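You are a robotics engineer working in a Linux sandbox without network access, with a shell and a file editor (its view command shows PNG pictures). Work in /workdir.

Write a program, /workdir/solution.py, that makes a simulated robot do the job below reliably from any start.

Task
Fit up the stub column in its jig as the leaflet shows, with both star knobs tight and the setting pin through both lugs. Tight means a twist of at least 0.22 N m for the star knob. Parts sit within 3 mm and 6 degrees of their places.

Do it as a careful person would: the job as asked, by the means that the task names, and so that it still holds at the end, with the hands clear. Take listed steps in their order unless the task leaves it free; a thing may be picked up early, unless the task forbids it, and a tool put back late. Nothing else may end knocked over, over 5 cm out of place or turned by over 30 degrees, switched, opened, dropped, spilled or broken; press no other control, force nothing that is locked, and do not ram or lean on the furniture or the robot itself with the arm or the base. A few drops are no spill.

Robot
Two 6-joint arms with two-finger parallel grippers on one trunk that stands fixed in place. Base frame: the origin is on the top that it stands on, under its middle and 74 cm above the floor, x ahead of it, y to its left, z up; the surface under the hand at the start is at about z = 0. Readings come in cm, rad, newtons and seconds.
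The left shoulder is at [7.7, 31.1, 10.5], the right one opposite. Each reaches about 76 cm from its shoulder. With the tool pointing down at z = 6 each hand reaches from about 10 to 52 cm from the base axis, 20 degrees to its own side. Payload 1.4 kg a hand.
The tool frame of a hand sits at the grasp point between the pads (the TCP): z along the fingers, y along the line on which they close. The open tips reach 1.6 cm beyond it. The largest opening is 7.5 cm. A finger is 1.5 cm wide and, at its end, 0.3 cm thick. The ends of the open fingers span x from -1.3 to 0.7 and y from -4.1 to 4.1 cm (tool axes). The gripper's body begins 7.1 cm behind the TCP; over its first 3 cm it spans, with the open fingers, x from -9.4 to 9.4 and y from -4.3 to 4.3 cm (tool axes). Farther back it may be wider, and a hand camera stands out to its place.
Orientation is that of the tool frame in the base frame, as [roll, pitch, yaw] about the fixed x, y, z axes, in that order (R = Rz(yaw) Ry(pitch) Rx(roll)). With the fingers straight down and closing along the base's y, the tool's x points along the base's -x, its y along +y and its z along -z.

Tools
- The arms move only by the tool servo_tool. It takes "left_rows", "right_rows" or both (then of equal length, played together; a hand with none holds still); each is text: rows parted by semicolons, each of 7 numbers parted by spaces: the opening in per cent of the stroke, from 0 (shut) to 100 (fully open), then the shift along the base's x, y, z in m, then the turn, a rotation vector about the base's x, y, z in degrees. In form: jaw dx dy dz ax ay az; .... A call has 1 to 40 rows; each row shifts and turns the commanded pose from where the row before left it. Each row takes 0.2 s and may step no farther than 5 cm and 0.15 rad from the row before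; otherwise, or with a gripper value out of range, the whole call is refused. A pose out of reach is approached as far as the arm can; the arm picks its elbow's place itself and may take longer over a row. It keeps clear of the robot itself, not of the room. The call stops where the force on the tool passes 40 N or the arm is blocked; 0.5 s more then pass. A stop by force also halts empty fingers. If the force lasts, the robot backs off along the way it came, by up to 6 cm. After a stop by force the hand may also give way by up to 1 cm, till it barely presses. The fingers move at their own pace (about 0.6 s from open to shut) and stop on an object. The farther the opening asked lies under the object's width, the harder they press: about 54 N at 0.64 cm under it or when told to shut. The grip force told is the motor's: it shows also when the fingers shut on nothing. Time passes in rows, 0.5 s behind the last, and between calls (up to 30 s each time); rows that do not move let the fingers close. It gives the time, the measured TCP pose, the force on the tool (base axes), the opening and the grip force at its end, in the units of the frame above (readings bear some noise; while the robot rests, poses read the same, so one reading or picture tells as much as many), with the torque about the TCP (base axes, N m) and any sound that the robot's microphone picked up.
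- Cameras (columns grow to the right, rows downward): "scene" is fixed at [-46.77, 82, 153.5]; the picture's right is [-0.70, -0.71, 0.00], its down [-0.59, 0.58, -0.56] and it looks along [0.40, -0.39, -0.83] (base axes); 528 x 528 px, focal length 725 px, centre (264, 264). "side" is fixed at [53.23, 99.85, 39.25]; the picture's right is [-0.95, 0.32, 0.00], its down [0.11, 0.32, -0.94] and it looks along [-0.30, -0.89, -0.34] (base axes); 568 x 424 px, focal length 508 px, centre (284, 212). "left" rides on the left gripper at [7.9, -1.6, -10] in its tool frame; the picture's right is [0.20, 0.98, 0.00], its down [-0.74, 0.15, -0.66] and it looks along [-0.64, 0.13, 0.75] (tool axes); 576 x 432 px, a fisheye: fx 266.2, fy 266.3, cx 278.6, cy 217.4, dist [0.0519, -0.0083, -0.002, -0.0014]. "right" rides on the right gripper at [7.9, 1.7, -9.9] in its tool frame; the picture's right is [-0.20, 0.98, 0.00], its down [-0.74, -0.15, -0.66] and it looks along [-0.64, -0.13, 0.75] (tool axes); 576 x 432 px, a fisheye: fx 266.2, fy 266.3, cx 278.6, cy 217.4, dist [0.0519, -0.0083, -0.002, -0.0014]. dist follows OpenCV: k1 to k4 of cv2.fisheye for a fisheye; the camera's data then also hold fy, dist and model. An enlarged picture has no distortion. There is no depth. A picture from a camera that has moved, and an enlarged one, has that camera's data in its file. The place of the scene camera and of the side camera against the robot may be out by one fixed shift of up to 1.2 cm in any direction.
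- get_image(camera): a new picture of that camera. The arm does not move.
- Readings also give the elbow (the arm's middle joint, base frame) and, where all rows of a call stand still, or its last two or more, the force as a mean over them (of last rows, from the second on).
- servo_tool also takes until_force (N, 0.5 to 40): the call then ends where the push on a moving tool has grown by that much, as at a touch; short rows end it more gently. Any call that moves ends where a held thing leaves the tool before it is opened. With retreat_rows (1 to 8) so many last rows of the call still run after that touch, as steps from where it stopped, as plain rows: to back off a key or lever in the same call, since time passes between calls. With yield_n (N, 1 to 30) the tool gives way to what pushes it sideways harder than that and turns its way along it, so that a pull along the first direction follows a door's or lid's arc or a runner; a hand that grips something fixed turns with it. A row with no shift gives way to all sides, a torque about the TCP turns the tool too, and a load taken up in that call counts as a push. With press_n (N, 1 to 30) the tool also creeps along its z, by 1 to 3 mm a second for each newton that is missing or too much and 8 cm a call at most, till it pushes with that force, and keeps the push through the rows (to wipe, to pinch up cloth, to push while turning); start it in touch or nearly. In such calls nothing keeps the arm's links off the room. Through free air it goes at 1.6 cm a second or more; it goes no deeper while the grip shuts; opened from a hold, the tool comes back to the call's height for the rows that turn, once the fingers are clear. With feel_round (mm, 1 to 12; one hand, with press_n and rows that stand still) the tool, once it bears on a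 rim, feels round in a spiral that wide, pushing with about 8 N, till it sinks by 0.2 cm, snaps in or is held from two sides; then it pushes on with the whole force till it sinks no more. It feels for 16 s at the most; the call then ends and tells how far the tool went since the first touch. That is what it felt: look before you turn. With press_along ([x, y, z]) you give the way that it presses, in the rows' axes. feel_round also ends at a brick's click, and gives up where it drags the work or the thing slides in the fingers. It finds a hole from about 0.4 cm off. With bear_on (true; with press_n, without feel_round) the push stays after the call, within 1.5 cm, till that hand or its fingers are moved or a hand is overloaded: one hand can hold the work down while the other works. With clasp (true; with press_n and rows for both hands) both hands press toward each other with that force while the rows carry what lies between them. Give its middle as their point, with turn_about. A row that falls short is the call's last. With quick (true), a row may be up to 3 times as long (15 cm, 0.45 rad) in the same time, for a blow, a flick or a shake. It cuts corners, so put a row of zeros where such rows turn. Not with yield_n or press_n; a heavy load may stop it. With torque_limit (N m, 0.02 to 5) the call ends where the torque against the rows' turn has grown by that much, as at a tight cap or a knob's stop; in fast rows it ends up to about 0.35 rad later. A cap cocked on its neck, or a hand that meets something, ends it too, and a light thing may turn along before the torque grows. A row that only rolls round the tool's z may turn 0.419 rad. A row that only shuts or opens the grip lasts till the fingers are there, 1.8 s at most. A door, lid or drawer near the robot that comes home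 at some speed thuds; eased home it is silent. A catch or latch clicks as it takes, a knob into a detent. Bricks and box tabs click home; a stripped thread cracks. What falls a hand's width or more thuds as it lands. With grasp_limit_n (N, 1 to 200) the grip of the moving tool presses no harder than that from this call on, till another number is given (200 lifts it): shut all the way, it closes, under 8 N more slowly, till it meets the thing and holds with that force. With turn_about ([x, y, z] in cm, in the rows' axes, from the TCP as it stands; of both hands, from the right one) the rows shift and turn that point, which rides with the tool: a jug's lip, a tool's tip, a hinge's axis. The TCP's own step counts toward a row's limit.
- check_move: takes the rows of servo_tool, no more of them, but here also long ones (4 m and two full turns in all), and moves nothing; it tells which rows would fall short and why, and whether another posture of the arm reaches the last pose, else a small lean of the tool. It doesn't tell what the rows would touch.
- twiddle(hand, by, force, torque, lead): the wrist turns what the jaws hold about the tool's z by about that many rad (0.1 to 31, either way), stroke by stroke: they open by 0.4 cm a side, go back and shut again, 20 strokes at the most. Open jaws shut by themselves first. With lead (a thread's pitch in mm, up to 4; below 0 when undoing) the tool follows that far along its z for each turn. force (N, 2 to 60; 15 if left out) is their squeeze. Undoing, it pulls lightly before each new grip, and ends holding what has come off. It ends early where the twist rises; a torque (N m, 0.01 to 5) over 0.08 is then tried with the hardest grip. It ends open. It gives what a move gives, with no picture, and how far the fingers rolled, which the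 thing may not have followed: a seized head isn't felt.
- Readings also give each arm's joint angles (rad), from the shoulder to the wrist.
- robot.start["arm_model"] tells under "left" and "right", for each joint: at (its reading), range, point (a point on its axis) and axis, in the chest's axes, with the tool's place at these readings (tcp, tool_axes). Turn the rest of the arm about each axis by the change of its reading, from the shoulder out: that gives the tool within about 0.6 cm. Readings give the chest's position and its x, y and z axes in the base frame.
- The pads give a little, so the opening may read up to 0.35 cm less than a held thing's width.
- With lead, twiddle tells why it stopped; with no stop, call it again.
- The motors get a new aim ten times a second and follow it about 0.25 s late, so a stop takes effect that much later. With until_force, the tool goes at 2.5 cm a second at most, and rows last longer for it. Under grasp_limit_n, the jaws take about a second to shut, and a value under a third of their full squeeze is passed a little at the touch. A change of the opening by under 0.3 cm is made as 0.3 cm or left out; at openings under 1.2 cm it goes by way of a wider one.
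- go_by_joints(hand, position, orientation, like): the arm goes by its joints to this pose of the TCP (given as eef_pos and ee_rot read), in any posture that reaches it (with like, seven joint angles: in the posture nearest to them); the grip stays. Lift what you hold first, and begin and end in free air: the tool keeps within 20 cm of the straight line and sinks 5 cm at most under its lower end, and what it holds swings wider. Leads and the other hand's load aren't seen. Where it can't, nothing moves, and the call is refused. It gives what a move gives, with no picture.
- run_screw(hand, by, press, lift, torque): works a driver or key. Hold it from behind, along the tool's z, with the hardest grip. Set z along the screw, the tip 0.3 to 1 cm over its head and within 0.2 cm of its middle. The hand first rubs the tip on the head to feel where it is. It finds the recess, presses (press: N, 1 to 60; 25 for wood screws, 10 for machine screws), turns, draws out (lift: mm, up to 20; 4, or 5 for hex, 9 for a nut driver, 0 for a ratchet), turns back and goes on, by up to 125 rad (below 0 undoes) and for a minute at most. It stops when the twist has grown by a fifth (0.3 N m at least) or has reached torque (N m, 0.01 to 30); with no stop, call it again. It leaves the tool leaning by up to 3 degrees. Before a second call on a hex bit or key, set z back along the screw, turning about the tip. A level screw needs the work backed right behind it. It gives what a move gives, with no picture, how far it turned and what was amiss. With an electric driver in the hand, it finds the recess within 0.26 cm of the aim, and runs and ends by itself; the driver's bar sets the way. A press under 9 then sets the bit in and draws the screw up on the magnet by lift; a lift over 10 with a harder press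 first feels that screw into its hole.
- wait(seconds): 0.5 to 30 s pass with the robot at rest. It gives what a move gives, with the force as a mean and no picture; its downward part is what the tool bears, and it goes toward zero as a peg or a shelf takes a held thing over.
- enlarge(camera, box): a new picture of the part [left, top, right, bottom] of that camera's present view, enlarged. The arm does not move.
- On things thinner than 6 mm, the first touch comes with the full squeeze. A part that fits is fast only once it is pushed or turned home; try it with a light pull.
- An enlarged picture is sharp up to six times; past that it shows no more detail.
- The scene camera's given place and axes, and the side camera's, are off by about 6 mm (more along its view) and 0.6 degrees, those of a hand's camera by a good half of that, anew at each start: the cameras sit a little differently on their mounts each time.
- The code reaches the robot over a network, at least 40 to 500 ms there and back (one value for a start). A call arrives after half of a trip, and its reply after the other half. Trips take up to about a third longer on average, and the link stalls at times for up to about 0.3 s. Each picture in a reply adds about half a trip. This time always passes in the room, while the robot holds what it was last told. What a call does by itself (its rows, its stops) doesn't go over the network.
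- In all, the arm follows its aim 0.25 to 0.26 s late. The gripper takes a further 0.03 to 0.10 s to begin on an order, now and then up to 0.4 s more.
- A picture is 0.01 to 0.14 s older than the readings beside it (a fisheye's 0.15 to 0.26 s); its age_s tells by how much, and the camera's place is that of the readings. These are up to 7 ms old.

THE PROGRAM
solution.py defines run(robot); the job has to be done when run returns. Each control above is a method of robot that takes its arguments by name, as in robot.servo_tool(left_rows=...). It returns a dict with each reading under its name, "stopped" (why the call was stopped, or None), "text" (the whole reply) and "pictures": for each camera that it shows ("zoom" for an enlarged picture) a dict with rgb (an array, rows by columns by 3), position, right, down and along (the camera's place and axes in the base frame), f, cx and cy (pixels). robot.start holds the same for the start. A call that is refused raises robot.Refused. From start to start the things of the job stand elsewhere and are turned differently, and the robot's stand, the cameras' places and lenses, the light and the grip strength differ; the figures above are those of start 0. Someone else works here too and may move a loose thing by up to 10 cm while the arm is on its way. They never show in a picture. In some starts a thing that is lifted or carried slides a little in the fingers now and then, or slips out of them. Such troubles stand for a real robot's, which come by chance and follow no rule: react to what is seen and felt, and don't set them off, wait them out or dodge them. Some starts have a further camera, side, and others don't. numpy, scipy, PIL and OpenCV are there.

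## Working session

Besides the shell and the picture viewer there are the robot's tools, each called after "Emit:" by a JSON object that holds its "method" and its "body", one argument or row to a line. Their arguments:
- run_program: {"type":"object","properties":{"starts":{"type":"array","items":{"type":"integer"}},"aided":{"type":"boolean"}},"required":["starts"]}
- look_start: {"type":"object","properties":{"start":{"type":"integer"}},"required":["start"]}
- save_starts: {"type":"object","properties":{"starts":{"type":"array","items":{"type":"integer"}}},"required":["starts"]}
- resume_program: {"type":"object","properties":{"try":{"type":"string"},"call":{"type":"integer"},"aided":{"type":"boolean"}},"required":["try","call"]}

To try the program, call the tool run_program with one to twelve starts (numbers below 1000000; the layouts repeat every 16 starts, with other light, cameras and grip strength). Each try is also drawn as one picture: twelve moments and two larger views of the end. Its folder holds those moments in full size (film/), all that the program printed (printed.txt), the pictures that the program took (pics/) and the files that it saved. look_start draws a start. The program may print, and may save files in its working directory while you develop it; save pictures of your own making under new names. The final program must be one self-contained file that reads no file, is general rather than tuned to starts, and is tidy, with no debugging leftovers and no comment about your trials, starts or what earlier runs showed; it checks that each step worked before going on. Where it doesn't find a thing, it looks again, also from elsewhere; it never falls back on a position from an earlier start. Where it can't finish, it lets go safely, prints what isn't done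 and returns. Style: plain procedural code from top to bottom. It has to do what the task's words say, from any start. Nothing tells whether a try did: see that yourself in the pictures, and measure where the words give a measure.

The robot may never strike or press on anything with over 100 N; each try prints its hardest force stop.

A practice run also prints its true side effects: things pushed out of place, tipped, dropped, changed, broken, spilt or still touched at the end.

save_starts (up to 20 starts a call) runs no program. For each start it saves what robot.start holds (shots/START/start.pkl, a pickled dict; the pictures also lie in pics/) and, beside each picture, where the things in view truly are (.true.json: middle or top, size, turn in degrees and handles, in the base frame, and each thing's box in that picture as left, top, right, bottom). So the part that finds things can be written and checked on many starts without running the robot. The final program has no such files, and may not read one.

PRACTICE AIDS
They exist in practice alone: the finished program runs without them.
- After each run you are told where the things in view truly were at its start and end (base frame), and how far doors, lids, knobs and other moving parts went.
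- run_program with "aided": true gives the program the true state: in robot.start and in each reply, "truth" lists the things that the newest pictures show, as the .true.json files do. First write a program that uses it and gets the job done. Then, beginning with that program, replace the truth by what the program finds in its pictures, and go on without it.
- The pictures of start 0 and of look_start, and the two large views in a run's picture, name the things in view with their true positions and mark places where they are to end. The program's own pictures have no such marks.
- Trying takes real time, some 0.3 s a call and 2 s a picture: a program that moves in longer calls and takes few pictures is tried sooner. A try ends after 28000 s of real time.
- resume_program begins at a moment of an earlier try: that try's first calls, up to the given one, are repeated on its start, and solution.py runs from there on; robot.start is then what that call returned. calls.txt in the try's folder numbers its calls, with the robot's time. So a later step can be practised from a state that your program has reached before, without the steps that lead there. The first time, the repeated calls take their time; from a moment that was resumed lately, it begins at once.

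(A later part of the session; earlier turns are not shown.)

```bash
cd /workdir/dev; cat find.py plan.py
```

```text
from see import *

# ---------------------------------------------------------------- finding things on the bench

CELL = 0.4
GROUND = np.stack(np.meshgrid(np.arange(-4, 100, CELL), np.arange(-75, 95, CELL)), -1)

# What rides on the two trays, in their frames.
LOADS = {'rest': {'sole': shift(0, -5.25, 2), 'head': shift(0, 7.75, 2)},
         'holder': {**{f'gusset {k + 1}': flat(-4.25, 7.5 - 5 * k, 2, 180) for k in range(4)},
                    **{f'lug {k + 1}': shift(4.25, 7.5 - 5 * k, 2) for k in range(2)}, 'pin': shift(4.25, -5.5, 3.43)}}

# How a thing shows from above: its colour, at which heights, where, and the turn after which it looks the same.
SIGNS = {'jig': ('grey', [2], [oblong(0, 0, 19, 30)], 180),
         'leaflet': ('grey', [0.3], [oblong(1.2, 0, 2, 42)], 150),
         'rest': ('grey', [2.6], [oblong(0, -5.25, 13, 13), oblong(0, 7.75, 9.4, 5.6)], 360),
         'holder': ('brass', [3.45], [oblong(4.25, -5.5, 8.4, 1.2)], 360),
         'post': ('red', [1.5, 5, 8.5], [oblong(0, 0, 5, 5)], 90),
         'strap': ('black', [0.8], [oblong(0, 0, 7, 2.4)], 180),
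         'knob': ('red', [2], [circle(0, 0, 1.8)], 7.5)}


def colour_maps(cell, seen):
    """Sorts a picture's pixels by how they differ from the bench's wood; 'clear' leaves out the gripper."""
    if 'colours' not in seen:
        picture, mount = seen['picture'], cell[seen['hand']]['mount']
        height, width = picture['rgb'].shape[:2]
        clear = in_picture(picture, np.stack(np.meshgrid(np.arange(width), np.arange(height)), -1)).astype(np.uint8)
        for triangle in joined([fingers_mesh(seen['opening'], 0.15), PALM])['triangles']:
            rim = np.linspace(triangle, np.roll(triangle, -1, 0), 6).transpose(1, 0, 2).reshape(-1, 3)
            cv2.fillPoly(clear, [project(picture, apply(inverse(mount), rim)).astype(np.int32)], 0)
        r, g, b = np.log(cv2.GaussianBlur(picture['rgb'].astype(np.float32), (0, 0), 0.8) + 6).transpose(2, 0, 1)
        values = np.stack([r - g, g - b, g], -1)
        likely = (clear > 0) & (values[..., 1] > 0.2) & (values[..., 0] < 0.6) & (values[..., 2] > 4.1)
        red, yellow, light = (values - np.median(values[likely if likely.any() else clear > 0], 0)).transpose(2, 0, 1)
        grey = np.clip((-yellow - red - 0.2) / 0.2, 0, 1)
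        maps = {'clear': clear, 'grey': grey, 'black': grey * np.clip((-light - 0.2) / 0.3, 0, 1),
                'wood': (np.abs(red) < 0.15) & (np.abs(yellow) < 0.15), 'red': np.clip((red - 0.25) / 0.2, 0, 1),
                'brass': np.clip((yellow - 0.3) / 0.3, 0, 1) * (red < 0.5)}
        seen['colours'] = {colour: shown.astype(np.float16) for colour, shown in maps.items()}
    return seen['colours']


def plan_view(cell, views, colour, level):
    """The bench from above at one height: 1 where the views show the colour, -1 where not, 0 where unseen."""
    total, weight = 0, 1e-7
    for seen in views:
        P = apply(inverse(tool_of(cell, seen) @ cell[seen['hand']]['mount']), np.dstack([GROUND, np.full(GROUND.shape[:2], level)]))
        pixels = (project(seen['picture'], P) - 0.5).astype(np.float32)
        shown, clear = (cv2.remap(colour_maps(cell, seen)[key].astype(np.float32), pixels, None, cv2.INTER_LINEAR) for key in (colour, 'clear'))
        trust = clear * (P[..., 2] > 0) / np.linalg.norm(P, axis=2) ** 3
        total, weight = total + trust * (2 * shown - 1), weight + trust
    return (total / weight).astype(np.float32)


def bench_top(cell):
    """Which cells of the ground lie on the bench: the hull of its largest stretch of wood."""
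    wood = cv2.morphologyEx((plan_view(cell, cell['views'], 'wood', 0) > 0.3).astype(np.uint8), cv2.MORPH_OPEN, np.ones((7, 7)))
    patches = [c for c in cv2.findContours(wood, cv2.RETR_EXTERNAL, cv2.CHAIN_APPROX_SIMPLE)[0] if cv2.contourArea(c) > 2000]
    if not patches:
        return np.ones_like(wood)
    return cv2.fillConvexPoly(np.zeros_like(wood), cv2.convexHull(np.vstack(patches)), 1)


def taken(cell, without=()):
    """Which cells of the ground lie under the robot's stand or a known thing."""
    mask = np.zeros(GROUND.shape[:2], np.uint8)
    for back, half in zip(*obstacles(dict(cell, unseen=[]), without=without)):
        corners = apply(inverse(back), np.array(list(itertools.product(BOTH, repeat=3))) * (half + 0.3))
        cv2.fillConvexPoly(mask, cv2.convexHull(((corners[:, :2] - GROUND[0, 0]) / CELL).round().astype(np.int32)), 1)
    return mask > 0


def candidates(cell, views, kind, count, without=()):
    """The poses at which the plan view is most like the thing's sign, each with its score."""
    colour, levels, patches, period = SIGNS[kind]
    plan = np.min([plan_view(cell, views, colour, level) for level in levels], 0)
    plan[taken(cell, without)] = -0.5
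    half = int(np.abs(np.vstack(patches)).max() * 1.3 / CELL) + 6
    yaws, scores = np.arange(0, period, 3 if half > 40 else 7.5) - period // 2, []
    for yaw in yaws:
        inside = np.zeros((2 * half + 1, 2 * half + 1), np.uint8)
        for patch in patches:
            cv2.fillPoly(inside, [np.round((patch @ turn('z', yaw)[:2, :2].T / CELL + half) * 16).astype(np.int32)], 1, shift=4)
        ring = cv2.dilate(inside, cv2.getStructuringElement(cv2.MORPH_ELLIPSE, (9, 9))) - inside
        if kind == 'leaflet':
            back, aside = ((np.indices(inside.shape).T - half) @ turn('z', yaw)[:2, :2] * CELL).T.transpose(0, 2, 1)
            ring = ring * (back < 1.5) * np.where(np.abs(aside) > 21, 8, 1)
        scores.append(cv2.filter2D(plan, -1, (inside / inside.sum() - ring / ring.sum()).astype(np.float32) / 2))
    scores, found = np.array(scores) * cv2.erode(cell['bench'], np.ones((9, 9)), borderValue=0), []
    for _ in range(count):
        k, row, column = np.unravel_index(scores.argmax(), scores.shape)
        found.append((flat(*GROUND[row, column], 0, yaws[k]), scores[k, row, column]))
        alike = np.abs(wrap(yaws - yaws[k], period)) < 91
        scores[alike, max(row - 8, 0):row + 9, max(column - 8, 0):column + 9] = -1
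    return found


def scene_of(cell, hand, tool, opening, things, unsure):
    """The things, with the hand at a pose about as unsure as given, its fingers and its camera."""
    scene = {name: dict(n, u=np.zeros(6)) for name, n in things.items()}
    scene[hand] = node(None, tool, root=unsure)
    scene['fingers'] = node(hand, np.eye(4), joined([fingers_mesh(opening, 0.05), PALM]), traced=False)
    scene['camera'] = node(hand, cell[hand]['mount'])
    return scene


def calibrate_joints(cell, jig):
    """Finds the joints' offsets and the jig's pose from all the views that show the jig."""
    sightings = []
    for seen in cell['views']:
        hand = seen['hand']
        if 'on jig' not in seen:
            scene = scene_of(cell, hand, tool_of(cell, seen), seen['opening'], {'jig': node(None, jig, MESH['jig'])}, doubt(1, 1, 0.6, 3, 3, 3))
            seen['on jig'] = None
            if len(outline(scene, seen['picture'], 'camera', 5)['own']) > 130:
                search(scene, hand, seen['picture'], 'camera')
                fit(scene, [(seen['picture'], 'camera')], (6, 4, 3, 2))
                note('jig view', hand, share(scene['jig']), scene['jig']['expected'])
                if share(scene['jig']) > 0.45:
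                    spread = 4 * scene[hand]['covariance'] + doubt(0.07, 0.07, 0.07, 0.15, 0.15, 0.15) ** 2
                    seen['on jig'] = inverse(jig) @ placed(scene, hand), np.linalg.inv(np.linalg.cholesky(spread))
        if seen['on jig']:
            sightings.append((hand, seen['joints'], *seen['on jig']))

    def arms(x):
        """The readings are true where a hand starts, so the offsets go with a shift of the arm's foot."""
        for hand, part in zip(SIDE, x[3:].reshape(2, 9)):
            offsets, q = np.radians(part[:6]), cell[hand]['first joints']
            ends = links(DRAWN[hand], np.array([q, q + offsets]))[-1][:, :3, 3]
            yield hand, dict(cell[hand], offsets=offsets, foot=DRAWN[hand]['foot'] + ends[0] - ends[1] + part[6:])

    def misses(x):
        arm, M = dict(arms(x)), jig @ flat(x[0], x[1], 0, x[2])
        rows = [weight @ to_twist(inverse(M @ tool) @ links(arm[hand], q + arm[hand]['offsets'])[-1]) for hand, q, tool, weight in sightings]
        return np.concatenate(rows + [x / np.r_[5, 5, 5, np.tile([0.35, 0.8, 2, 4, 1.2, 2.5, 0.12, 0.12, 0.2], 2)]])

    x = least_squares(misses, np.zeros(21), loss='soft_l1').x
    cell.update(arms(x))
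    note('offsets', x[3:], 'rms', np.sqrt(np.mean(misses(x) ** 2)), 'jig', (jig @ flat(x[0], x[1], 0, x[2]))[:2, 3], yaw_of(jig) + x[2])
    return jig @ flat(x[0], x[1], 0, x[2]), {hand: sum(s[0] == hand for s in sightings) for hand in SIDE}


def group(cell, name, M):
    """The nodes of a thing at a pose, with what it still bears."""
    nodes = {name: node(None, M, MESH[kind_of(name)])}
    return nodes | {part: dict(node(name, at, MESH[kind_of(part)]), home=at) for part, at in LOADS.get(name, {}).items() if part not in cell['things']}


def confirm(cell, views, name, M):
    """Fits a candidate to the two views that show most of it; gives its pose and the share of its edges found."""
    scenes = []
    for seen in views:
        scene = scene_of(cell, seen['hand'], tool_of(cell, seen), seen['opening'], group(cell, name, M), doubt(0.2, 0.2, 0.2, 0.3, 0.3, 0.3))
        scenes.append((len(outline(scene, seen['picture'], 'camera', 3)['own']), scene, seen['picture']))
    results = [(M, 0.0)]
    for count, scene, picture in sorted(scenes, key=lambda entry: -entry[0])[:2]:
        if count > 15:
            scene[name]['root'] = doubt(0.8, 0.8, yaw={'knob': 20, 'post': 25, 'strap': 6}.get(kind_of(name), 2.5))
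            search(scene, name, picture, 'camera', count=500)
            fit(scene, [(picture, 'camera')], (4, 3, 2), 3)
            nodes = [scene[part] for part in group(cell, name, M)]
            results.append((placed(scene, name), sum(n['matched'] for n in nodes) / max(sum(n['expected'] for n in nodes), 15)))
    return max(results, key=lambda result: result[1])


def locate(cell, name, views):
    """Enters a thing among the known ones if the views show it; tells whether they do."""
    found = []
    for M, score in candidates(cell, views, kind_of(name), 3):
        if score > 0.35:
            M, edges = confirm(cell, views, name, M)
            found += [(score * edges, M)] if edges > 0.4 else []
    note('locate', name, [(round(float(s), 2), M[:2, 3]) for s, M in found])
    if found:
        cell['things'].update(group(cell, name, max(found, key=lambda entry: entry[0])[1]))
    return bool(found)


def survey(cell):
    """Calibrates both arms on the jig and finds every thing on the bench."""
    for hand in SIDE:
        glide(cell, hand, shift(-2, 0, 5) @ tool_now(cell, hand) @ turn('y', -12), 2)
        park(cell, hand)
    for spots in ([(32, 14), (32, -4)], [(40, 30), (40, -25)], [(22, 0), (22, 10)]):
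        for hand, spot in zip(SIDE, spots):
            view(cell, (*spot, 0), 36, [hand])
            calibrate_mount(cell, hand)
        cell['bench'] = bench_top(cell)
        jig, score = candidates(cell, cell['views'], 'jig', 1)[0]
        if score > 0.55:
            break
    else:
        raise Trouble('the jig was not found')
    for hand, spots in zip(SIDE, ([(24, 48), (46, 52), (62, 40)], [(24, -14), (46, -22), (34, -42)])):
        for roll, distance in ((1.4, 30), (0.0, 26), (-1.2, 30), (0.0, 38)):
            view(cell, jig[:3, 3] + (0, 4 * SIDE[hand], 2), distance, [hand], roll * SIDE[hand])
        for spot in spots:
            view(cell, (*spot, 0), 36, [hand])
        calibrate_mount(cell, hand)
    jig, counts = calibrate_joints(cell, jig)
    if min(counts.values()) < 2:
        raise Trouble('the arms could not be calibrated on the jig')
    cell['things'].update(group(cell, 'jig', jig))
    missing = ['rest', 'holder', 'leaflet', 'post', 'strap 1', 'strap 2', 'knob 1', 'knob 2']
    for spots in ([], [(30, 70), (50, 0)], [(12, 50), (12, -8)], [(50, 25), (58, -35)], [(15, 18), (15, -50)], [(60, 65), (35, 5)]):
        for hand, spot in zip(SIDE, spots):
            view(cell, (*spot, 0), 33, [hand])
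        cell['bench'] = bench_top(cell)
        missing = [name for name in missing if not locate(cell, name, cell['views'])]
        if not missing:
            cell['unseen'] = []
            return
    raise Trouble('not found: ' + ', '.join(missing))
from find import *

# ---------------------------------------------------------------- choosing hands and grips

def sine(degrees):
    return np.sin(np.radians(degrees))


def toe(lean):
    """How far the lowest corner of a leaning finger lies under the middle of its end."""
    return max(0.5 * sine(lean), -0.76 * sine(lean))


def grip(kind, end, heading, lean, width, spare, cost, skews=()):
    """A way to hold a thing: the middle of the fingers' ends in the thing's frame, and the hand's slant.
    Its exits are the moves, along the fingers or straight up, that take the fingers clear of the thing.
    Its skews are turns that a thing on the bare bench may be left to make as the fingers shut."""
    tool, exits = aimed(end, heading, lean) @ shift(z=-1.6), []
    fingers = hand_balls('left', 0)[:, :3] * (1, 0, 1)
    for way in [(0, 0, -1)] + [tool[2, :3]] * (lean != 0):
        shifts = np.outer(np.arange(1.5, 9, 0.25), way)
        points = apply(tool, fingers + shifts[:, None])
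        gaps = np.min([gaps_to(inverse(frame), half, points).min(1) for frame, half in BLOCKS[kind]], 0)
        exits.append(pose(shifts[np.argmax(gaps > 1.1)]))
    if abs(lean) < 15:
        exits.append(exits[-1] @ shift(z=1.6) @ turn('y', -9) @ shift(z=-1.6))
    return {'tool': tool, 'lean': lean, 'exits': exits, 'width': width, 'opening': min(width + 2 * spare, STROKE), 'cost': cost,
            'skews': [pose(end) @ turn('z', a) @ inverse(pose(end)) for a in skews], 'slack': 0.0}


GRIPS = {
    'sole': [grip('sole', (-0.3 + 0.5 * sine(a), side * 4.525, 0.05 + toe(a)), 0, a, 3.95, 0.8, a / 8) for a in (0, 10, 20, 30) for side in BOTH],
    'head': [grip('head', (-0.4 + 1.2 * sine(a), 0, -0.45 + toe(a)), 0, a, 5.6, 0.7, a / 30) for a in (0, 12, 24, 36, 45)],
    'strap': [grip('strap', (-0.4 + sine(a), 0, 0.15 + toe(a)), 0, a, 2.4, 0.7, abs(a) / 30) for a in (-30, -15, 0, 12, 24, 34, 42)]
    + [grip('strap', (x, 0, 0.1 + toe(a)), 0, a, 2.4, 1.2, 4, (-24, -12, 12, 24)) for x, a in ((-2.2, 46), (0, 40), (1, -36))]
    + [grip('strap', (0, -0.4 + 0.5 * sine(a), 0.15 + toe(a)), 90, a, 7.0, 0.3, 6 + abs(a) / 30) for a in (-36, -18, 0, 20, 40)],
    'knob': [grip('knob', (0.9 * sine(a), 0, 0.5), 0, a, 3.3, 0.95, abs(a) / 30) for a in (-28, -14, 0, 12, 24, 36, 44)],
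    'post': [grip('post', (x, 0, z), 0, a, 5.0, 1.0, abs(a - 15) / 30) for x, z, a in
             ((-0.6, 6.8, 0), (0, 6.8, 15), (0.6, 6.8, 30), (1.1, 6.8, 45), (1.3, 7.0, 60))]
    + [grip('post', (x, 0, z), 0, a, 5.0, 1.25, 3 - 2 * x, (-24, -12, 12, 24)) for x, z, a in ((0.2, 7.6, 70), (-0.5, 9.1, 78), (-1.2, 9.2, 76))],
    'gusset': [grip('gusset', (-0.85, 0, 2.7), 180, a, 0.6, 0.6, abs(a - 45) / 15) for a in (38, 45, 54)]
    + [grip('gusset', (-0.9, 0, 2.7), 180, a, 0.6, 0.6, 0.5 + abs(a) / 30) for a in (-24, -12, 0, 12, 24)]
    + [grip('gusset', (-0.6, 0, 3.2), 0, a, 0.6, 0.6, 1 + abs(a) / 15) for a in (-20, -10, 0)]
    + [grip('gusset', (x, 0, z), 0, a, 0.6, 0.6, 2 + a / 10) for x, z, a in ((0.1, 2.6, 7), (0.6, 1.8, 11))],
    'lug': [grip('lug', (-0.5 + 1.8 * sine(a), 0, 1.6 + 0.6 * sine(a)), 0, a, 0.6, 0.5, abs(a) / 45) for a in (-15, 0, 15, 30, 45)]
    + [grip('lug', (0, 0, 3.0), 0, a, 0.6, 0.5, a / 30) for a in (52, 58)],
    'pin': [grip('pin', (x, 0, -0.55), 0, a, 1.2, 0.5, abs(a - 45) / 20) for x, a in ((-3.6, 32), (-3.4, 45), (-3.3, 56))]
    + [grip('pin', (-3.4, 0, -0.55), 180, a, 1.2, 0.5, 1.5) for a in (0, -15, -30)]}
GRIPS['post'] += [grip('post', apply(turn('z', 90) @ g['tool'], (0, 0, 1.6)), 90, g['lean'], 5.0, g['opening'] / 2 - 2.5, g['cost'],
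                       (-24, -12, 12, 24) if g['skews'] else ()) for g in GRIPS['post']]

# The turns that leave a thing looking the same.
ALIKE = {kind: [turn('z', a) for a in range(0, 360, step)] for kind, step in
         {'sole': 90, 'head': 180, 'strap': 180, 'knob': 60, 'post': 180, 'gusset': 360, 'lug': 180}.items()}
ALIKE['pin'] = [turn('xz', (roll, a)) for a in (0, 180) for roll in (0, -15, 15, -30, 30, -45, 45, -60, 60)]

# How high a thing's frame is when it stands on the bench, and how far it is lifted to be clear of its place.
FOOT = {'sole': 0, 'head': 0, 'strap': 0, 'knob': 0, 'post': 0, 'gusset': 0.56, 'lug': 0.56}
LIFT = {'sole': 3.2, 'head': 2.2, 'strap': 3.3, 'knob': 2.6, 'post': 2.4, 'gusset': 2.4, 'lug': 2.0, 'pin': 2.0}


def station(parent, at, **marks):
    return {'parent': parent, 'at': at, **marks}


GOALS = {'sole': [station('jig', shift(z=2))],
         'strap': [station('jig', flat(a * 4.5, a * 9, 2.6, 90)) for a in BOTH],
         'knob': [station('jig', shift(a * 4.5, a * 9, 3.6), strokes=(120,)) for a in BOTH],
         'post': [station('sole', turn('z', 90))],
         'gusset': [station('sole', turn('z', a) @ shift(4.5, 0, 0.6)) for a in range(0, 360, 90)],
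         'head': [station('post', shift(z=10))],
         'lug': [station('head', shift(0, a * 1.6, 0.6)) for a in BOTH],
         'pin': [station('head', flat(0, 0, 3.2, 90))]}


def where(cell, place):
    return placed(cell['things'], place['parent']) @ place['at']


def lifted(kind, place, M, more=0.0):
    """The pose from which a held thing goes to M at a station: a gusset keeps off the post, the pin comes endwise."""
    if kind == 'pin' and place['parent'] == 'head':
        return shift(z=0.4 * more) @ M @ shift(-place.get('endwise', 7.6) - 0.5 * more)
    height = (LIFT[kind] if place['parent'] else 1.2) + more
    return shift(z=height) @ M @ shift(0.2 * height * (kind == 'gusset' and place['parent'] == 'sole'))


def reach_cost(cell, hand, kind, place, g, way):
    """How awkward it is for an arm to serve a station by a grip, and the joint angles that it passes there."""
    M = where(cell, place) @ way['alike']
    tool = M @ g['tool']
    askew = abs(tool[2, 1])
    if askew > 0.3 and kind != 'pin' or way['stroke'] and abs(g['lean']) > 25:
        return np.inf, None
    strokes = [M @ turn('z', -a) @ g['tool'] for a in np.arange(way['stroke'] + 15, 20, -45)]
    q = [joints_for(cell[hand], passed) for passed in [tool, lifted(kind, place, M) @ g['tool'], tool @ way['exit']] + strokes]
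    room = min(leeway(cell[hand], angles) for angles in q) + g['slack'] / 8
    if room < 0.03:
        return np.inf, None
    cost = g['cost'] / 2 + way['cost'] + 30 * (1 - way['exit'][2, 2]) + askew * (3 if place['parent'] == 'holder' else 1)
    cost += 0.12 / room + 0.2 / min(angles[2] for angles in q) ** 2 + 0.4 * abs(q[0][4]) + 0.2 * abs(q[0][5])
    if way['stroke']:
        cost += abs(g['lean']) / 8 + 3e4 / way['stroke'] ** 2 - 1.5
    return cost, np.vstack([np.linspace(q[0], end, 12)[[1, 6, 11]] for end in q[1:3]] + q[3:])


def crowding_cost(cell, hand, q, g, blocks):
    """Grows as the fingers, or with a wider berth the rest of the arm, come near to other things."""
    balls = hand_balls(hand, g['opening'])
    gap, berth = (clearance(cell, hand, q, balls[rows], blocks).min() + g['slack'] for rows in (balls[:, 3] == 0, balls[:, 3] > 0))
    return 0.2 / gap + 1.2 / (berth - 0.3) if gap > 0.05 and berth > 0.5 else np.inf


def ways_at(cell, name, place, holds, alikes=None):
    """The best way in which each hold, a hand and a grip, can serve a station:
    its cost, the thing's like pose, the fingers' exit and, for a knob, the stroke."""
    kind, ways, blocks = kind_of(name), {}, obstacles(cell, without=[name])
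    for k, (hand, g) in holds.items():
        skews = [(np.eye(4), 0)] + [(skew, 2 + abs(yaw_of(skew)) / 12) for skew in g['skews'] if place is cell['things'][name] and not alikes]
        tries = [{'alike': alike @ skew, 'cost': cost, 'exit': out, 'stroke': stroke} for alike in alikes or ALIKE[kind]
                 for skew, cost in skews for out in g['exits'] for stroke in place.get('strokes', (0,))]
        least = np.inf
        for cost, q, way in sorted(((*reach_cost(cell, hand, kind, place, g, way), way) for way in tries), key=lambda entry: entry[0])[:16]:
            if cost + 0.6 < least:
                cost += crowding_cost(cell, hand, q, g, blocks)
                if cost < least:
                    least, ways[k] = cost, dict(way, cost=cost)
    return ways


def cheapest(here, there):
    """The cost of the best single carry between two stations, and its hold."""
    return min(((here[k]['cost'] + there[k]['cost'], k) for k in here if k in there), default=(np.inf, None))


def free_spots(cell, name, goal):
    """Stations on the bare bench, the handiest first."""
    kind = kind_of(name)
    if kind not in FOOT:
        return []
    room = cv2.distanceTransform((cell['bench'] * ~taken(cell, [name])).astype(np.uint8), cv2.DIST_L2, 5) * CELL
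    spots = GROUND[::8, ::8][room[::8, ::8] > {'sole': 10.5, 'head': 6.5}.get(kind, 4.8)]
    reach = np.linalg.norm(spots[:, None] - [(6, 30), (6, -30)], axis=2).min(1)
    start, end = (np.linalg.norm(spots - where(cell, place)[:2, 3], axis=1) for place in (cell['things'][name], goal))
    chosen = []
    for spot in spots[np.argsort(end + 0.3 * start + 2 * np.maximum(22 - reach, 0))]:
        if len(chosen) < 70 and all(np.linalg.norm(spot - before) > 5 for before in chosen):
            chosen.append(spot)
    return [station(None, flat(*spot, FOOT[kind], yaw)) for spot in chosen for yaw in range(0, 360 // len(ALIKE[kind]), 30)]


def holds_of(grips):
    return dict(enumerate(itertools.product(SIDE, grips)))


def present_hold(cell, name):
    """The hand that holds a thing, and the grip as it truly is."""
    thing = cell['things'][name]
    return thing['parent'], dict(thing['grip'], tool=inverse(thing['at']), cost=0, slack=0.2)


def choose(cell, name, goal, stops=None):
    """The first carry of the best way to the goal, straight or, if stops are given, by one of them or by the bare bench
    for a new grip: its cost, hand and grip, the way at the start, the station and the way there."""
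    thing, kind = cell['things'][name], kind_of(name)
    holds = holds_of(GRIPS[kind])
    there = ways_at(cell, name, goal, holds)
    if thing['parent'] in SIDE:
        holds[-1], here = present_hold(cell, name), {-1: {'cost': 1}}
        there |= ways_at(cell, name, goal, {-1: holds[-1]})
    else:
        here = ways_at(cell, name, thing, holds)
    for k, way in (*here.items(), *there.items()):
        way['cost'] += 1.5 * cell['failures'].count((name, holds[k][0], holds[k][1]['lean']))
    direct, key = cheapest(here, there)
    best, place, ways = direct, goal, there
    if best > 9 and here and there and stops is not None:
        for count, stop in enumerate(stops + free_spots(cell, name, goal)):
            via = ways_at(cell, name, stop, {k: holds[k] for k in here})
            first, first_key = cheapest(here, via)
            if first < best:
                second, _ = cheapest(ways_at(cell, name, stop, {k: holds[k] for k in there if k >= 0}), there)
                cost = first + second + (stop['parent'] is None) * FOOT[kind] * 3
                if cost < best and second < direct - 1:
                    best, key, place, ways = cost, first_key, stop, via
            if best < 9 + count / 8:
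                break
    if key is None:
        return {'cost': np.inf}
    return {'cost': best, 'hand': holds[key][0], 'grip': holds[key][1], 'from': here[key], 'place': place, 'to': ways[key]}
```

```bash
cd /workdir/dev; sed -n 1,340p handle.py
```

```text
from plan import *

# ---------------------------------------------------------------- close looks

LOOSE = doubt(0.6, 0.6, yaw=3)
SEATED = doubt(0.04, 0.04, 0.01, 0.3, 0.3, 0.6)
UNSEATED = doubt(0.2, 0.2, 0.2, 3, 3, 3)
GRIPPED = doubt(0.06, 0.04, 0.06, 0.7, 1, 0.7)
SLIPPED = doubt(0.5, 0.05, 0.5, 2, 10, 2)


def in_own_frame(at, root):
    """A doubt about the parent's origin and axes, as it is in the frame of a child at that pose."""
    back = at[:3, :3].T
    return np.block([[back, back @ np.cross(at[:3, 3], np.eye(3))], [np.zeros((3, 3)), back]]) @ root


def corners_of(things, name):
    return apply(placed(things, name), things[name]['mesh']['edges'][:, 0])


def put(things, name, parent, at, homed=True):
    """Notes where a thing is. A home is a pose that it keeps to, so that the errors of many looks do not add up."""
    things[name].update(parent=parent, at=at, home=at if homed else None)


def attach(things, name, parent):
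    put(things, name, parent, inverse(placed(things, parent)) @ placed(things, name), False)


def home_of(n):
    return n['at'] if n.get('home') is None else n['home']


def loosen(n, root):
    """Frees a node about its home, beginning from where it stands."""
    n.update(at=home_of(n), root=root, u=np.linalg.lstsq(root, to_twist(inverse(home_of(n)) @ n['at']), rcond=None)[0])


def turn_tabs(scene, picture):
    """Turns the post by a right angle if its tabs show better that way."""
    poses, scores = [local(scene['post']) @ turn('z', a) for a in (0, 90)], []
    for M in poses:
        seen = outline(dict(scene, post=dict(scene['post'], at=M, root=None)), picture, 'camera', 3)
        rows = (seen['owner'] == 'post') & (seen['own'][:, 2] > 10.1)
        offsets, strengths = edges_near(picture, seen['pixels'][rows], seen['normals'][rows], 3) if rows.any() else np.zeros((2, 1, 1))
        scores.append((strengths * np.exp(-0.25 * offsets ** 2)).max(1).mean())
    note('post tabs', np.array(scores))
    scene['post'].update(at=poses[int(scores[1] > scores[0] + 0.05)], u=np.zeros(6))


def second_try(scene, views, name, root, judged):
    """Searches afresh for one node of a poor fit; gives the scene that shows the judged node better."""
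    second = {key: dict(n) for key, n in scene.items()}
    second[name].update(root=root, u=np.zeros(6))
    search(second, name, *views[0])
    if len(views) > 1:
        fit(second, views[:1], (3, 2))
        second[name].update(at=local(second[name]), root=root / 3, u=np.zeros(6))
        search(second, name, *views[1], blurs=(12, 7, 4, 2), count=600)
        second[name].update(at=local(second[name]), root=root, u=np.zeros(6))
    fit(second, views, (6, 4, 2), 6)
    note('AGAIN', name, judged, share(scene[judged]), share(second[judged]))
    return second if share(second[judged]) > share(scene[judged]) + 0.03 else scene


def look(cell, hand, focus, points=None, unsure=None, rough=False):
    """Fits the hand, its load and what stands with the focus to new pictures; gives the share of the focus's edges
    that were found, or None where it is out of sight. An enlarged picture is added round the points, if there are any."""
    things, arm, tool = cell['things'], cell[hand], tool_now(cell, hand)
    tops = {name: lineage(things, name)[-1] for name in things if name not in SIDE}
    anchor, near, unsure = tops[focus], {}, unsure or {}
    for name, top in tops.items():
        if top in (hand, anchor):
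            near[name] = dict(things[name], at=things[name]['at'] if top == hand or name in unsure else home_of(things[name]), root=None)
        elif top not in SIDE and np.linalg.norm(things[top]['at'][:2, 3] - tool[:2, 3]) < 22:
            near[name] = dict(things[name], root=None, traced=False)
    held = [name for name in near if tops[name] == hand]
    scene = scene_of(cell, hand, tool, cell['now'][hand + '_grip_width'], near, doubt(0.3, 0.3, 0.3, 0.7, 0.7, 0.7))
    if anchor in (hand, 'jig'):
        lost, wide = hand, doubt(0.7, 0.7, 0.5, 1, 1, 1.5)
    else:
        lost, wide = anchor, doubt(1, 1, yaw={'knob': 12, 'holder': 2, 'rest': 2}.get(kind_of(anchor), 5))
        scene[lost]['root'] = LOOSE
    views = [(wide_picture(cell, hand), 'camera')]
    if rough and anchor != hand:
        scene[lost]['root'] = wide
        search(scene, lost, *views[0], count=1000)
    fit(scene, views, (7, 4))
    for name in near:
        if near[name]['traced'] and tops[name] != name:
            loosen(scene[name], in_own_frame(near[name]['at'], GRIPPED) if name in held else unsure.get(name, SEATED))
    fit(scene, views, (3, 2))
    if points is not None:
        points = apply(placed(scene, focus) @ inverse(placed(things, focus)), points)
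        views.append((close_picture(cell, hand, apply(inverse(placed(scene, 'camera')), points)), 'camera'))
        fit(scene, views, (9, 5, 3, 2), 6)
        if focus == anchor == 'post':
            turn_tabs(scene, views[1][0])
    judged = focus if focus not in unsure or focus == anchor else near[focus]['parent']
    if anchor != hand and scene[judged]['expected'] > 40 and share(scene[judged]) < 0.5:
        scene = second_try(scene, views, lost, wide, judged)
    for name in held:
        if scene[name]['expected'] > 40 and share(scene[name]) < 0.55:
            scene = second_try(scene, views, name, in_own_frame(near[name]['at'], SLIPPED), name)
    for name, root in unsure.items():
        if scene[name]['expected'] > 40 and share(scene[name]) < 0.66:
            scene = second_try(scene, views, name, root, name)
    note('look', snap(scene, views, focus), focus, ' '.join(f"{n[:3]}{n[-1]}={share(scene[n]):.2f}/{scene[n]['expected']:.0f}" for n in near if n in (focus, anchor, *held, *unsure)),
         'hand', np.array(step_between(tool, placed(scene, hand))) * (1, 1, 1, 57.3, 57.3, 57.3))
    found = [name for name in near if share(scene[name]) > 0.38]
    if any(tops[name] == anchor != hand for name in found):
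        arm['drift'] = np.eye(4)
        arm['drift'] = from_twist(step_between(tool_now(cell, hand), placed(scene, hand)))
        things[hand]['at'] = placed(scene, hand)
        found.append(anchor)
    for name in dict.fromkeys(found):
        if name == focus or name in held:
            note('   moved', name, to_twist(inverse(things[name]['at']) @ local(scene[name])) * (1, 1, 1, 57.3, 57.3, 57.3))
        things[name]['at'] = local(scene[name])
        if name in held and np.linalg.norm(np.linalg.solve(GRIPPED, to_twist(things[name]['at'] @ inverse(home_of(things[name]))))) > 4:
            note('SLID', name, to_twist(things[name]['at'] @ inverse(home_of(things[name]))) * (1, 1, 1, 57.3, 57.3, 57.3))
            things[name]['home'] = things[name]['at']
    return share(scene[focus]) if scene[focus]['expected'] > 25 else None


def inspect(cell, name, unsure=None, sides=None):
    """Goes to look at a thing from near by; gives the share of its edges that were found."""
    hand = view(cell, corners_of(cell['things'], name).mean(0), 21, sides=sides)
    if hand is None:
        return 0.0
    look(cell, hand, lineage(cell['things'], name)[-1], rough=True)
    return look(cell, hand, name, corners_of(cell['things'], name), unsure or {name: UNSEATED}) or 0.0


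def seek(cell, name):
    """Finds a thing that may not be where it was: it, or the tray under it, may have been moved."""
    things = cell['things']
    if things[name]['parent'] not in SIDE and inspect(cell, name) > 0.45:
        return
    moved = things[name]['parent'] if things[name]['parent'] in LOADS else name
    x, y, _ = placed(things, moved)[:3, 3]
    for part in [part for part in things if moved in lineage(things, part)]:
        del things[part]
    cell['unseen'], first = [block(x, y, 30, 30, 0, 11)], len(cell['views'])
    for dx, dy in ((0, 0), (-10, 0), (5, 14), (5, -14), (14, 0), (-12, 18), (-12, -18)):
        if view(cell, (x + dx, y + dy, 0), 32) and locate(cell, moved, cell['views'][first:]):
            cell['unseen'] = []
            if moved == 'post':
                inspect(cell, 'post')
            return
    raise Trouble(f'the {name} was not found')


# ---------------------------------------------------------------- picking up

def hover(cell, hand, tools):
    """Goes through free air to the first of these poses that the arm takes with ease, or else to the last."""
    balls, blocks = load_balls(cell, hand), obstacles(cell, hand)
    choices = [joints_for(cell[hand], tool) for tool in tools]
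    easy = (q for q in choices if leeway(cell[hand], q) > 0.05 and clearance(cell, hand, q, balls, blocks)[0] > 0.9)
    travel(cell, hand, next(easy, choices[-1]))


def reach_for(cell, name, hand, g, way, unsure=None, place=None):
    """Brings the open fingers round a thing, or round the place where it should be, by sight."""
    things = cell['things']
    place = place or things[name]

    def tool(out):
        return where(cell, place) @ way['alike'] @ g['tool'] @ out

    def seen(rough):
        found = look(cell, hand, name, corners_of(things, name), unsure, rough)
        if found is not None and found < 0.38:
            raise Trouble(f'the {name} is not where it was')

    park(cell, other(hand))
    cell[hand]['jaw'] = g['opening']
    hover(cell, hand, [shift(z=more) @ tool(way['exit']) for more in (2.5, 1.2, 0)])
    seen(True)
    if not ways_at(cell, name, place, {0: (hand, dict(g, slack=0.15))}, [way['alike']]):
        raise Trouble(f'the {name} cannot be taken that way')
    for out, within in ((way['exit'], 0.2), (np.eye(4), 0.12)):
        for tries in range(4):
            far, turned = miss(cell, hand, tool(out))
            note('  miss', far, turned)
            if far < within * (1 + tries / 2) and turned < 1.5 + tries / 2:
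                break
            if far > 0.8 or turned > 4:
                glide(cell, hand, tool(out))
            settle(cell, hand, tool(out), within)
            seen(False)
        else:
            if miss(cell, hand, tool(out))[0] > 0.5:
                raise Trouble(f'the {hand} hand does not get to the {name}')


def grasp(cell, name, hand, g, way):
    """Shuts the fingers on a thing and sees how it lies between them."""
    things = cell['things']
    width = open_to(cell, hand, 0)
    note('  shut', width)
    if abs(width - g['width']) > 0.3:
        raise Trouble(f'the {name} was not gripped')
    things[name].update(at=things[name]['at'] @ way['alike'], home=None, grip=g)
    look(cell, hand, name, corners_of(things, name), {name: doubt(0.05, 0.1, 0.02, 1, 0.5, 1.5)})
    off = to_twist(inverse(things[hand]['at']) @ placed(things, name) @ g['tool'])
    note('  gripped', off * (1, 1, 1, 57.3, 57.3, 57.3))
    put(things, name, hand, from_twist(off * (1, 0, 1, 0, 1, 0)) @ inverse(g['tool']))


def pick(cell, name, plan):
    """Takes a thing by the planned grip and lifts it clear."""
    things, hand, g = cell['things'], plan['hand'], plan['grip']
    note('PICK', name, hand, 'lean', g['lean'], 'cost', plan['cost'], 't', cell['now']['time'])
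    place = dict(things[name])
    reach_for(cell, name, hand, g, plan['from'])
    grasp(cell, name, hand, g, plan['from'])
    clear = lifted(kind_of(name), place, placed(things, name), 0.5) @ inverse(things[name]['at'])
    if name != 'pin' or place['parent'] != 'head':
        rise(cell, hand, 1.2, 5)
    glide(cell, hand, clear, 0.7)
    settle(cell, hand, clear, 0.5, tries=2)
    found = look(cell, hand, name, corners_of(things, name))
    if not still_held(cell, name) or found is not None and found < 0.38:
        raise Trouble(f'the {name} was not lifted')


def still_held(cell, name):
    thing = cell['things'][name]
    return thing['parent'] in SIDE and abs(cell['now'][thing['parent'] + '_grip_width'] - thing['grip']['width']) < 0.35


# ---------------------------------------------------------------- setting down
# For each kind: how far over its place it first meets something, how it is tilted to go in, and what is looked at.

MEETS = {'sole': 1.7, 'strap': 2.0, 'knob': 1.05, 'post': 0.6, 'gusset': 0.56, 'head': 0.6, 'lug': 0.56}
TILTS = {'post': (0.0, 2.5, 2.5, 1.5, 1.5), 'gusset': (-0.56, 0.9, 0.3, 4, 3), 'head': (0.0, 2.5, 1.0, 3, 2), 'lug': (-0.56, 1.1, 0.3, 4, 3)}
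SIGHT = {'sole': (5.5, 5.5, 2.5), 'strap': (3.5, 1.5, 3), 'knob': (2.2, 2.2, 3.5), 'post': (5, 5, 3), 'gusset': (3, 2.5, 4),
         'head': (4.7, 2.8, 1.5), 'lug': (3, 2.5, 4), 'pin': (5, 2.5, 2)}


def goal_of(cell, plan):
    return where(cell, plan['place']) @ plan['to']['alike']


def off_goal(cell, name, plan):
    """The twist from the planned pose to the held thing."""
    return to_twist(inverse(goal_of(cell, plan)) @ placed(cell['things'], name))


def holding_at(cell, name, plan, M):
    """The tool pose that holds the thing at M from its planned pose."""
    return goal_of(cell, plan) @ M @ inverse(cell['things'][name]['at'])


def look_at_place(cell, name, plan, rough=False):
    """Looks at the held thing and at the place that it goes to."""
    if not still_held(cell, name):
        raise Trouble(f'the {name} slipped out')
    x, y, z = SIGHT[kind_of(name)]
    points = apply(goal_of(cell, plan), list(itertools.product((-x, x), (-y, y), (-0.5, z))))
    base = plan['place']['parent']
    for afresh in (rough, True):
        found = look(cell, plan['hand'], base or name, None if rough and base else points, rough=afresh)
        if found is None or found > 0.3:
            return
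    raise Trouble(f'the {base or name} was not seen')


def carry(cell, name, plan):
    """Takes the held thing through free air to just short of its place."""
    M, back = goal_of(cell, plan), inverse(cell['things'][name]['at'])
    hover(cell, plan['hand'], [lifted(kind_of(name), plan['place'], M, more) @ back for more in (2, 1, 0)])
    look_at_place(cell, name, plan, rough=True)
    ways = ways_at(cell, name, plan['place'], {0: present_hold(cell, name)}, [plan['to']['alike']])
    if not ways:
        raise Trouble(f'the {name} has shifted too far in the fingers')
    plan['to'] = ways[0]


def line_up(cell, name, plan, M, within, point=(0, 0, 0)):
    """Brings the held thing, by sight, to M from its planned pose."""
    hand, things = plan['hand'], cell['things']
    if miss(cell, hand, holding_at(cell, name, plan, M))[0] > 0.8:
        glide(cell, hand, holding_at(cell, name, plan, M), 0.7)
    for _ in range(4):
        settle(cell, hand, holding_at(cell, name, plan, M), 0.7 * within, apply(things[name]['at'], point))
        look_at_place(cell, name, plan)
        far, turned = miss(cell, hand, holding_at(cell, name, plan, M), apply(things[name]['at'], point))
        note('  lined', far, turned, off_goal(cell, name, plan) * (1, 1, 1, 57.3, 57.3, 57.3))
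        if far < within and turned < 0.9:
            return


def tilted(key, level):
    return shift(*key[:3]) @ shift(z=level) @ turn('xy', key[3:]) @ shift(z=-level)


def lead(cell, name, plan, keys, level=0.0):
    """Leads the held thing through poses, each x, y, z, roll and pitch about a point at that level."""
    keys = np.array(keys, float)
    path = np.vstack([np.linspace(a, b, 4 + int(2 * np.abs(b - a)[:3].max()), endpoint=False) for a, b in zip(keys, keys[1:])] + [keys[-1]])
    return sweep(cell, plan['hand'], [holding_at(cell, name, plan, tilted(key, level)) for key in path])


def seat(cell, name, plan, attempt):
    """One try at setting the held thing into its place. A close fit goes in tilted: its lowest corner is set
    inside the hole and drawn into the hole's corner, and the thing is righted as it sinks."""
    kind, hand = kind_of(name), plan['hand']
    meets = MEETS[kind]
    if kind in TILTS:
        level, length, width, roll, pitch = TILTS[kind]
        a, b = 1 if kind == 'gusset' else (-1) ** (attempt // 2), (-1) ** attempt
        x, y, dip = -0.1 * a, -0.13 * b, length * sine(pitch) + width * sine(roll)
        keys = [(x, y, meets + dip + 0.25, -roll * b, pitch * a), (x, y, meets + dip - 0.3, -roll * b, pitch * a),
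                (0.45 * a, 0.5 * b, meets + dip - 0.5, -roll * b, pitch * a), (0.05 * a, 0.05 * b, -0.3, 0, 0)]
    else:
        level, keys = 0.0, [(0, 0, meets + 0.3, 0, 0), (0, 0, -0.3, 0, 0)]
    line_up(cell, name, plan, tilted(keys[0], level), 0.12, (0, 0, level))
    lead(cell, name, plan, keys, level)
    note('  seat', attempt, off_goal(cell, name, plan) * (1, 1, 1, 57.3, 57.3, 57.3), cell['now'][hand + '_wrist_force'])
    depth = 0.3
    if off_goal(cell, name, plan)[2] > 0.15:
        depth = 0.7
        stir = [(0.35 * a, 0.35 * b, -0.6, b, -a) for a, b in ((1, 0), (0, 1), (-1, 0), (0, -1))]
        lead(cell, name, plan, [(0, 0, -0.3, 0, 0)] + stir + [(0, 0, -0.7, 0, 0)], level)
    look_at_place(cell, name, plan)
    height = off_goal(cell, name, plan)[2]
    note('  seat seen', off_goal(cell, name, plan) * (1, 1, 1, 57.3, 57.3, 57.3))
    rise(cell, hand, depth - 0.15 if height < 0.22 else depth + meets + 0.5)
    return height < 0.22


def stand(cell, name, plan):
    """Lowers the held thing till the bench stops it."""
    hand = plan['hand']
    line_up(cell, name, plan, shift(z=0.9), 0.25)
    top = tool_now(cell, hand)[2, 3]
```

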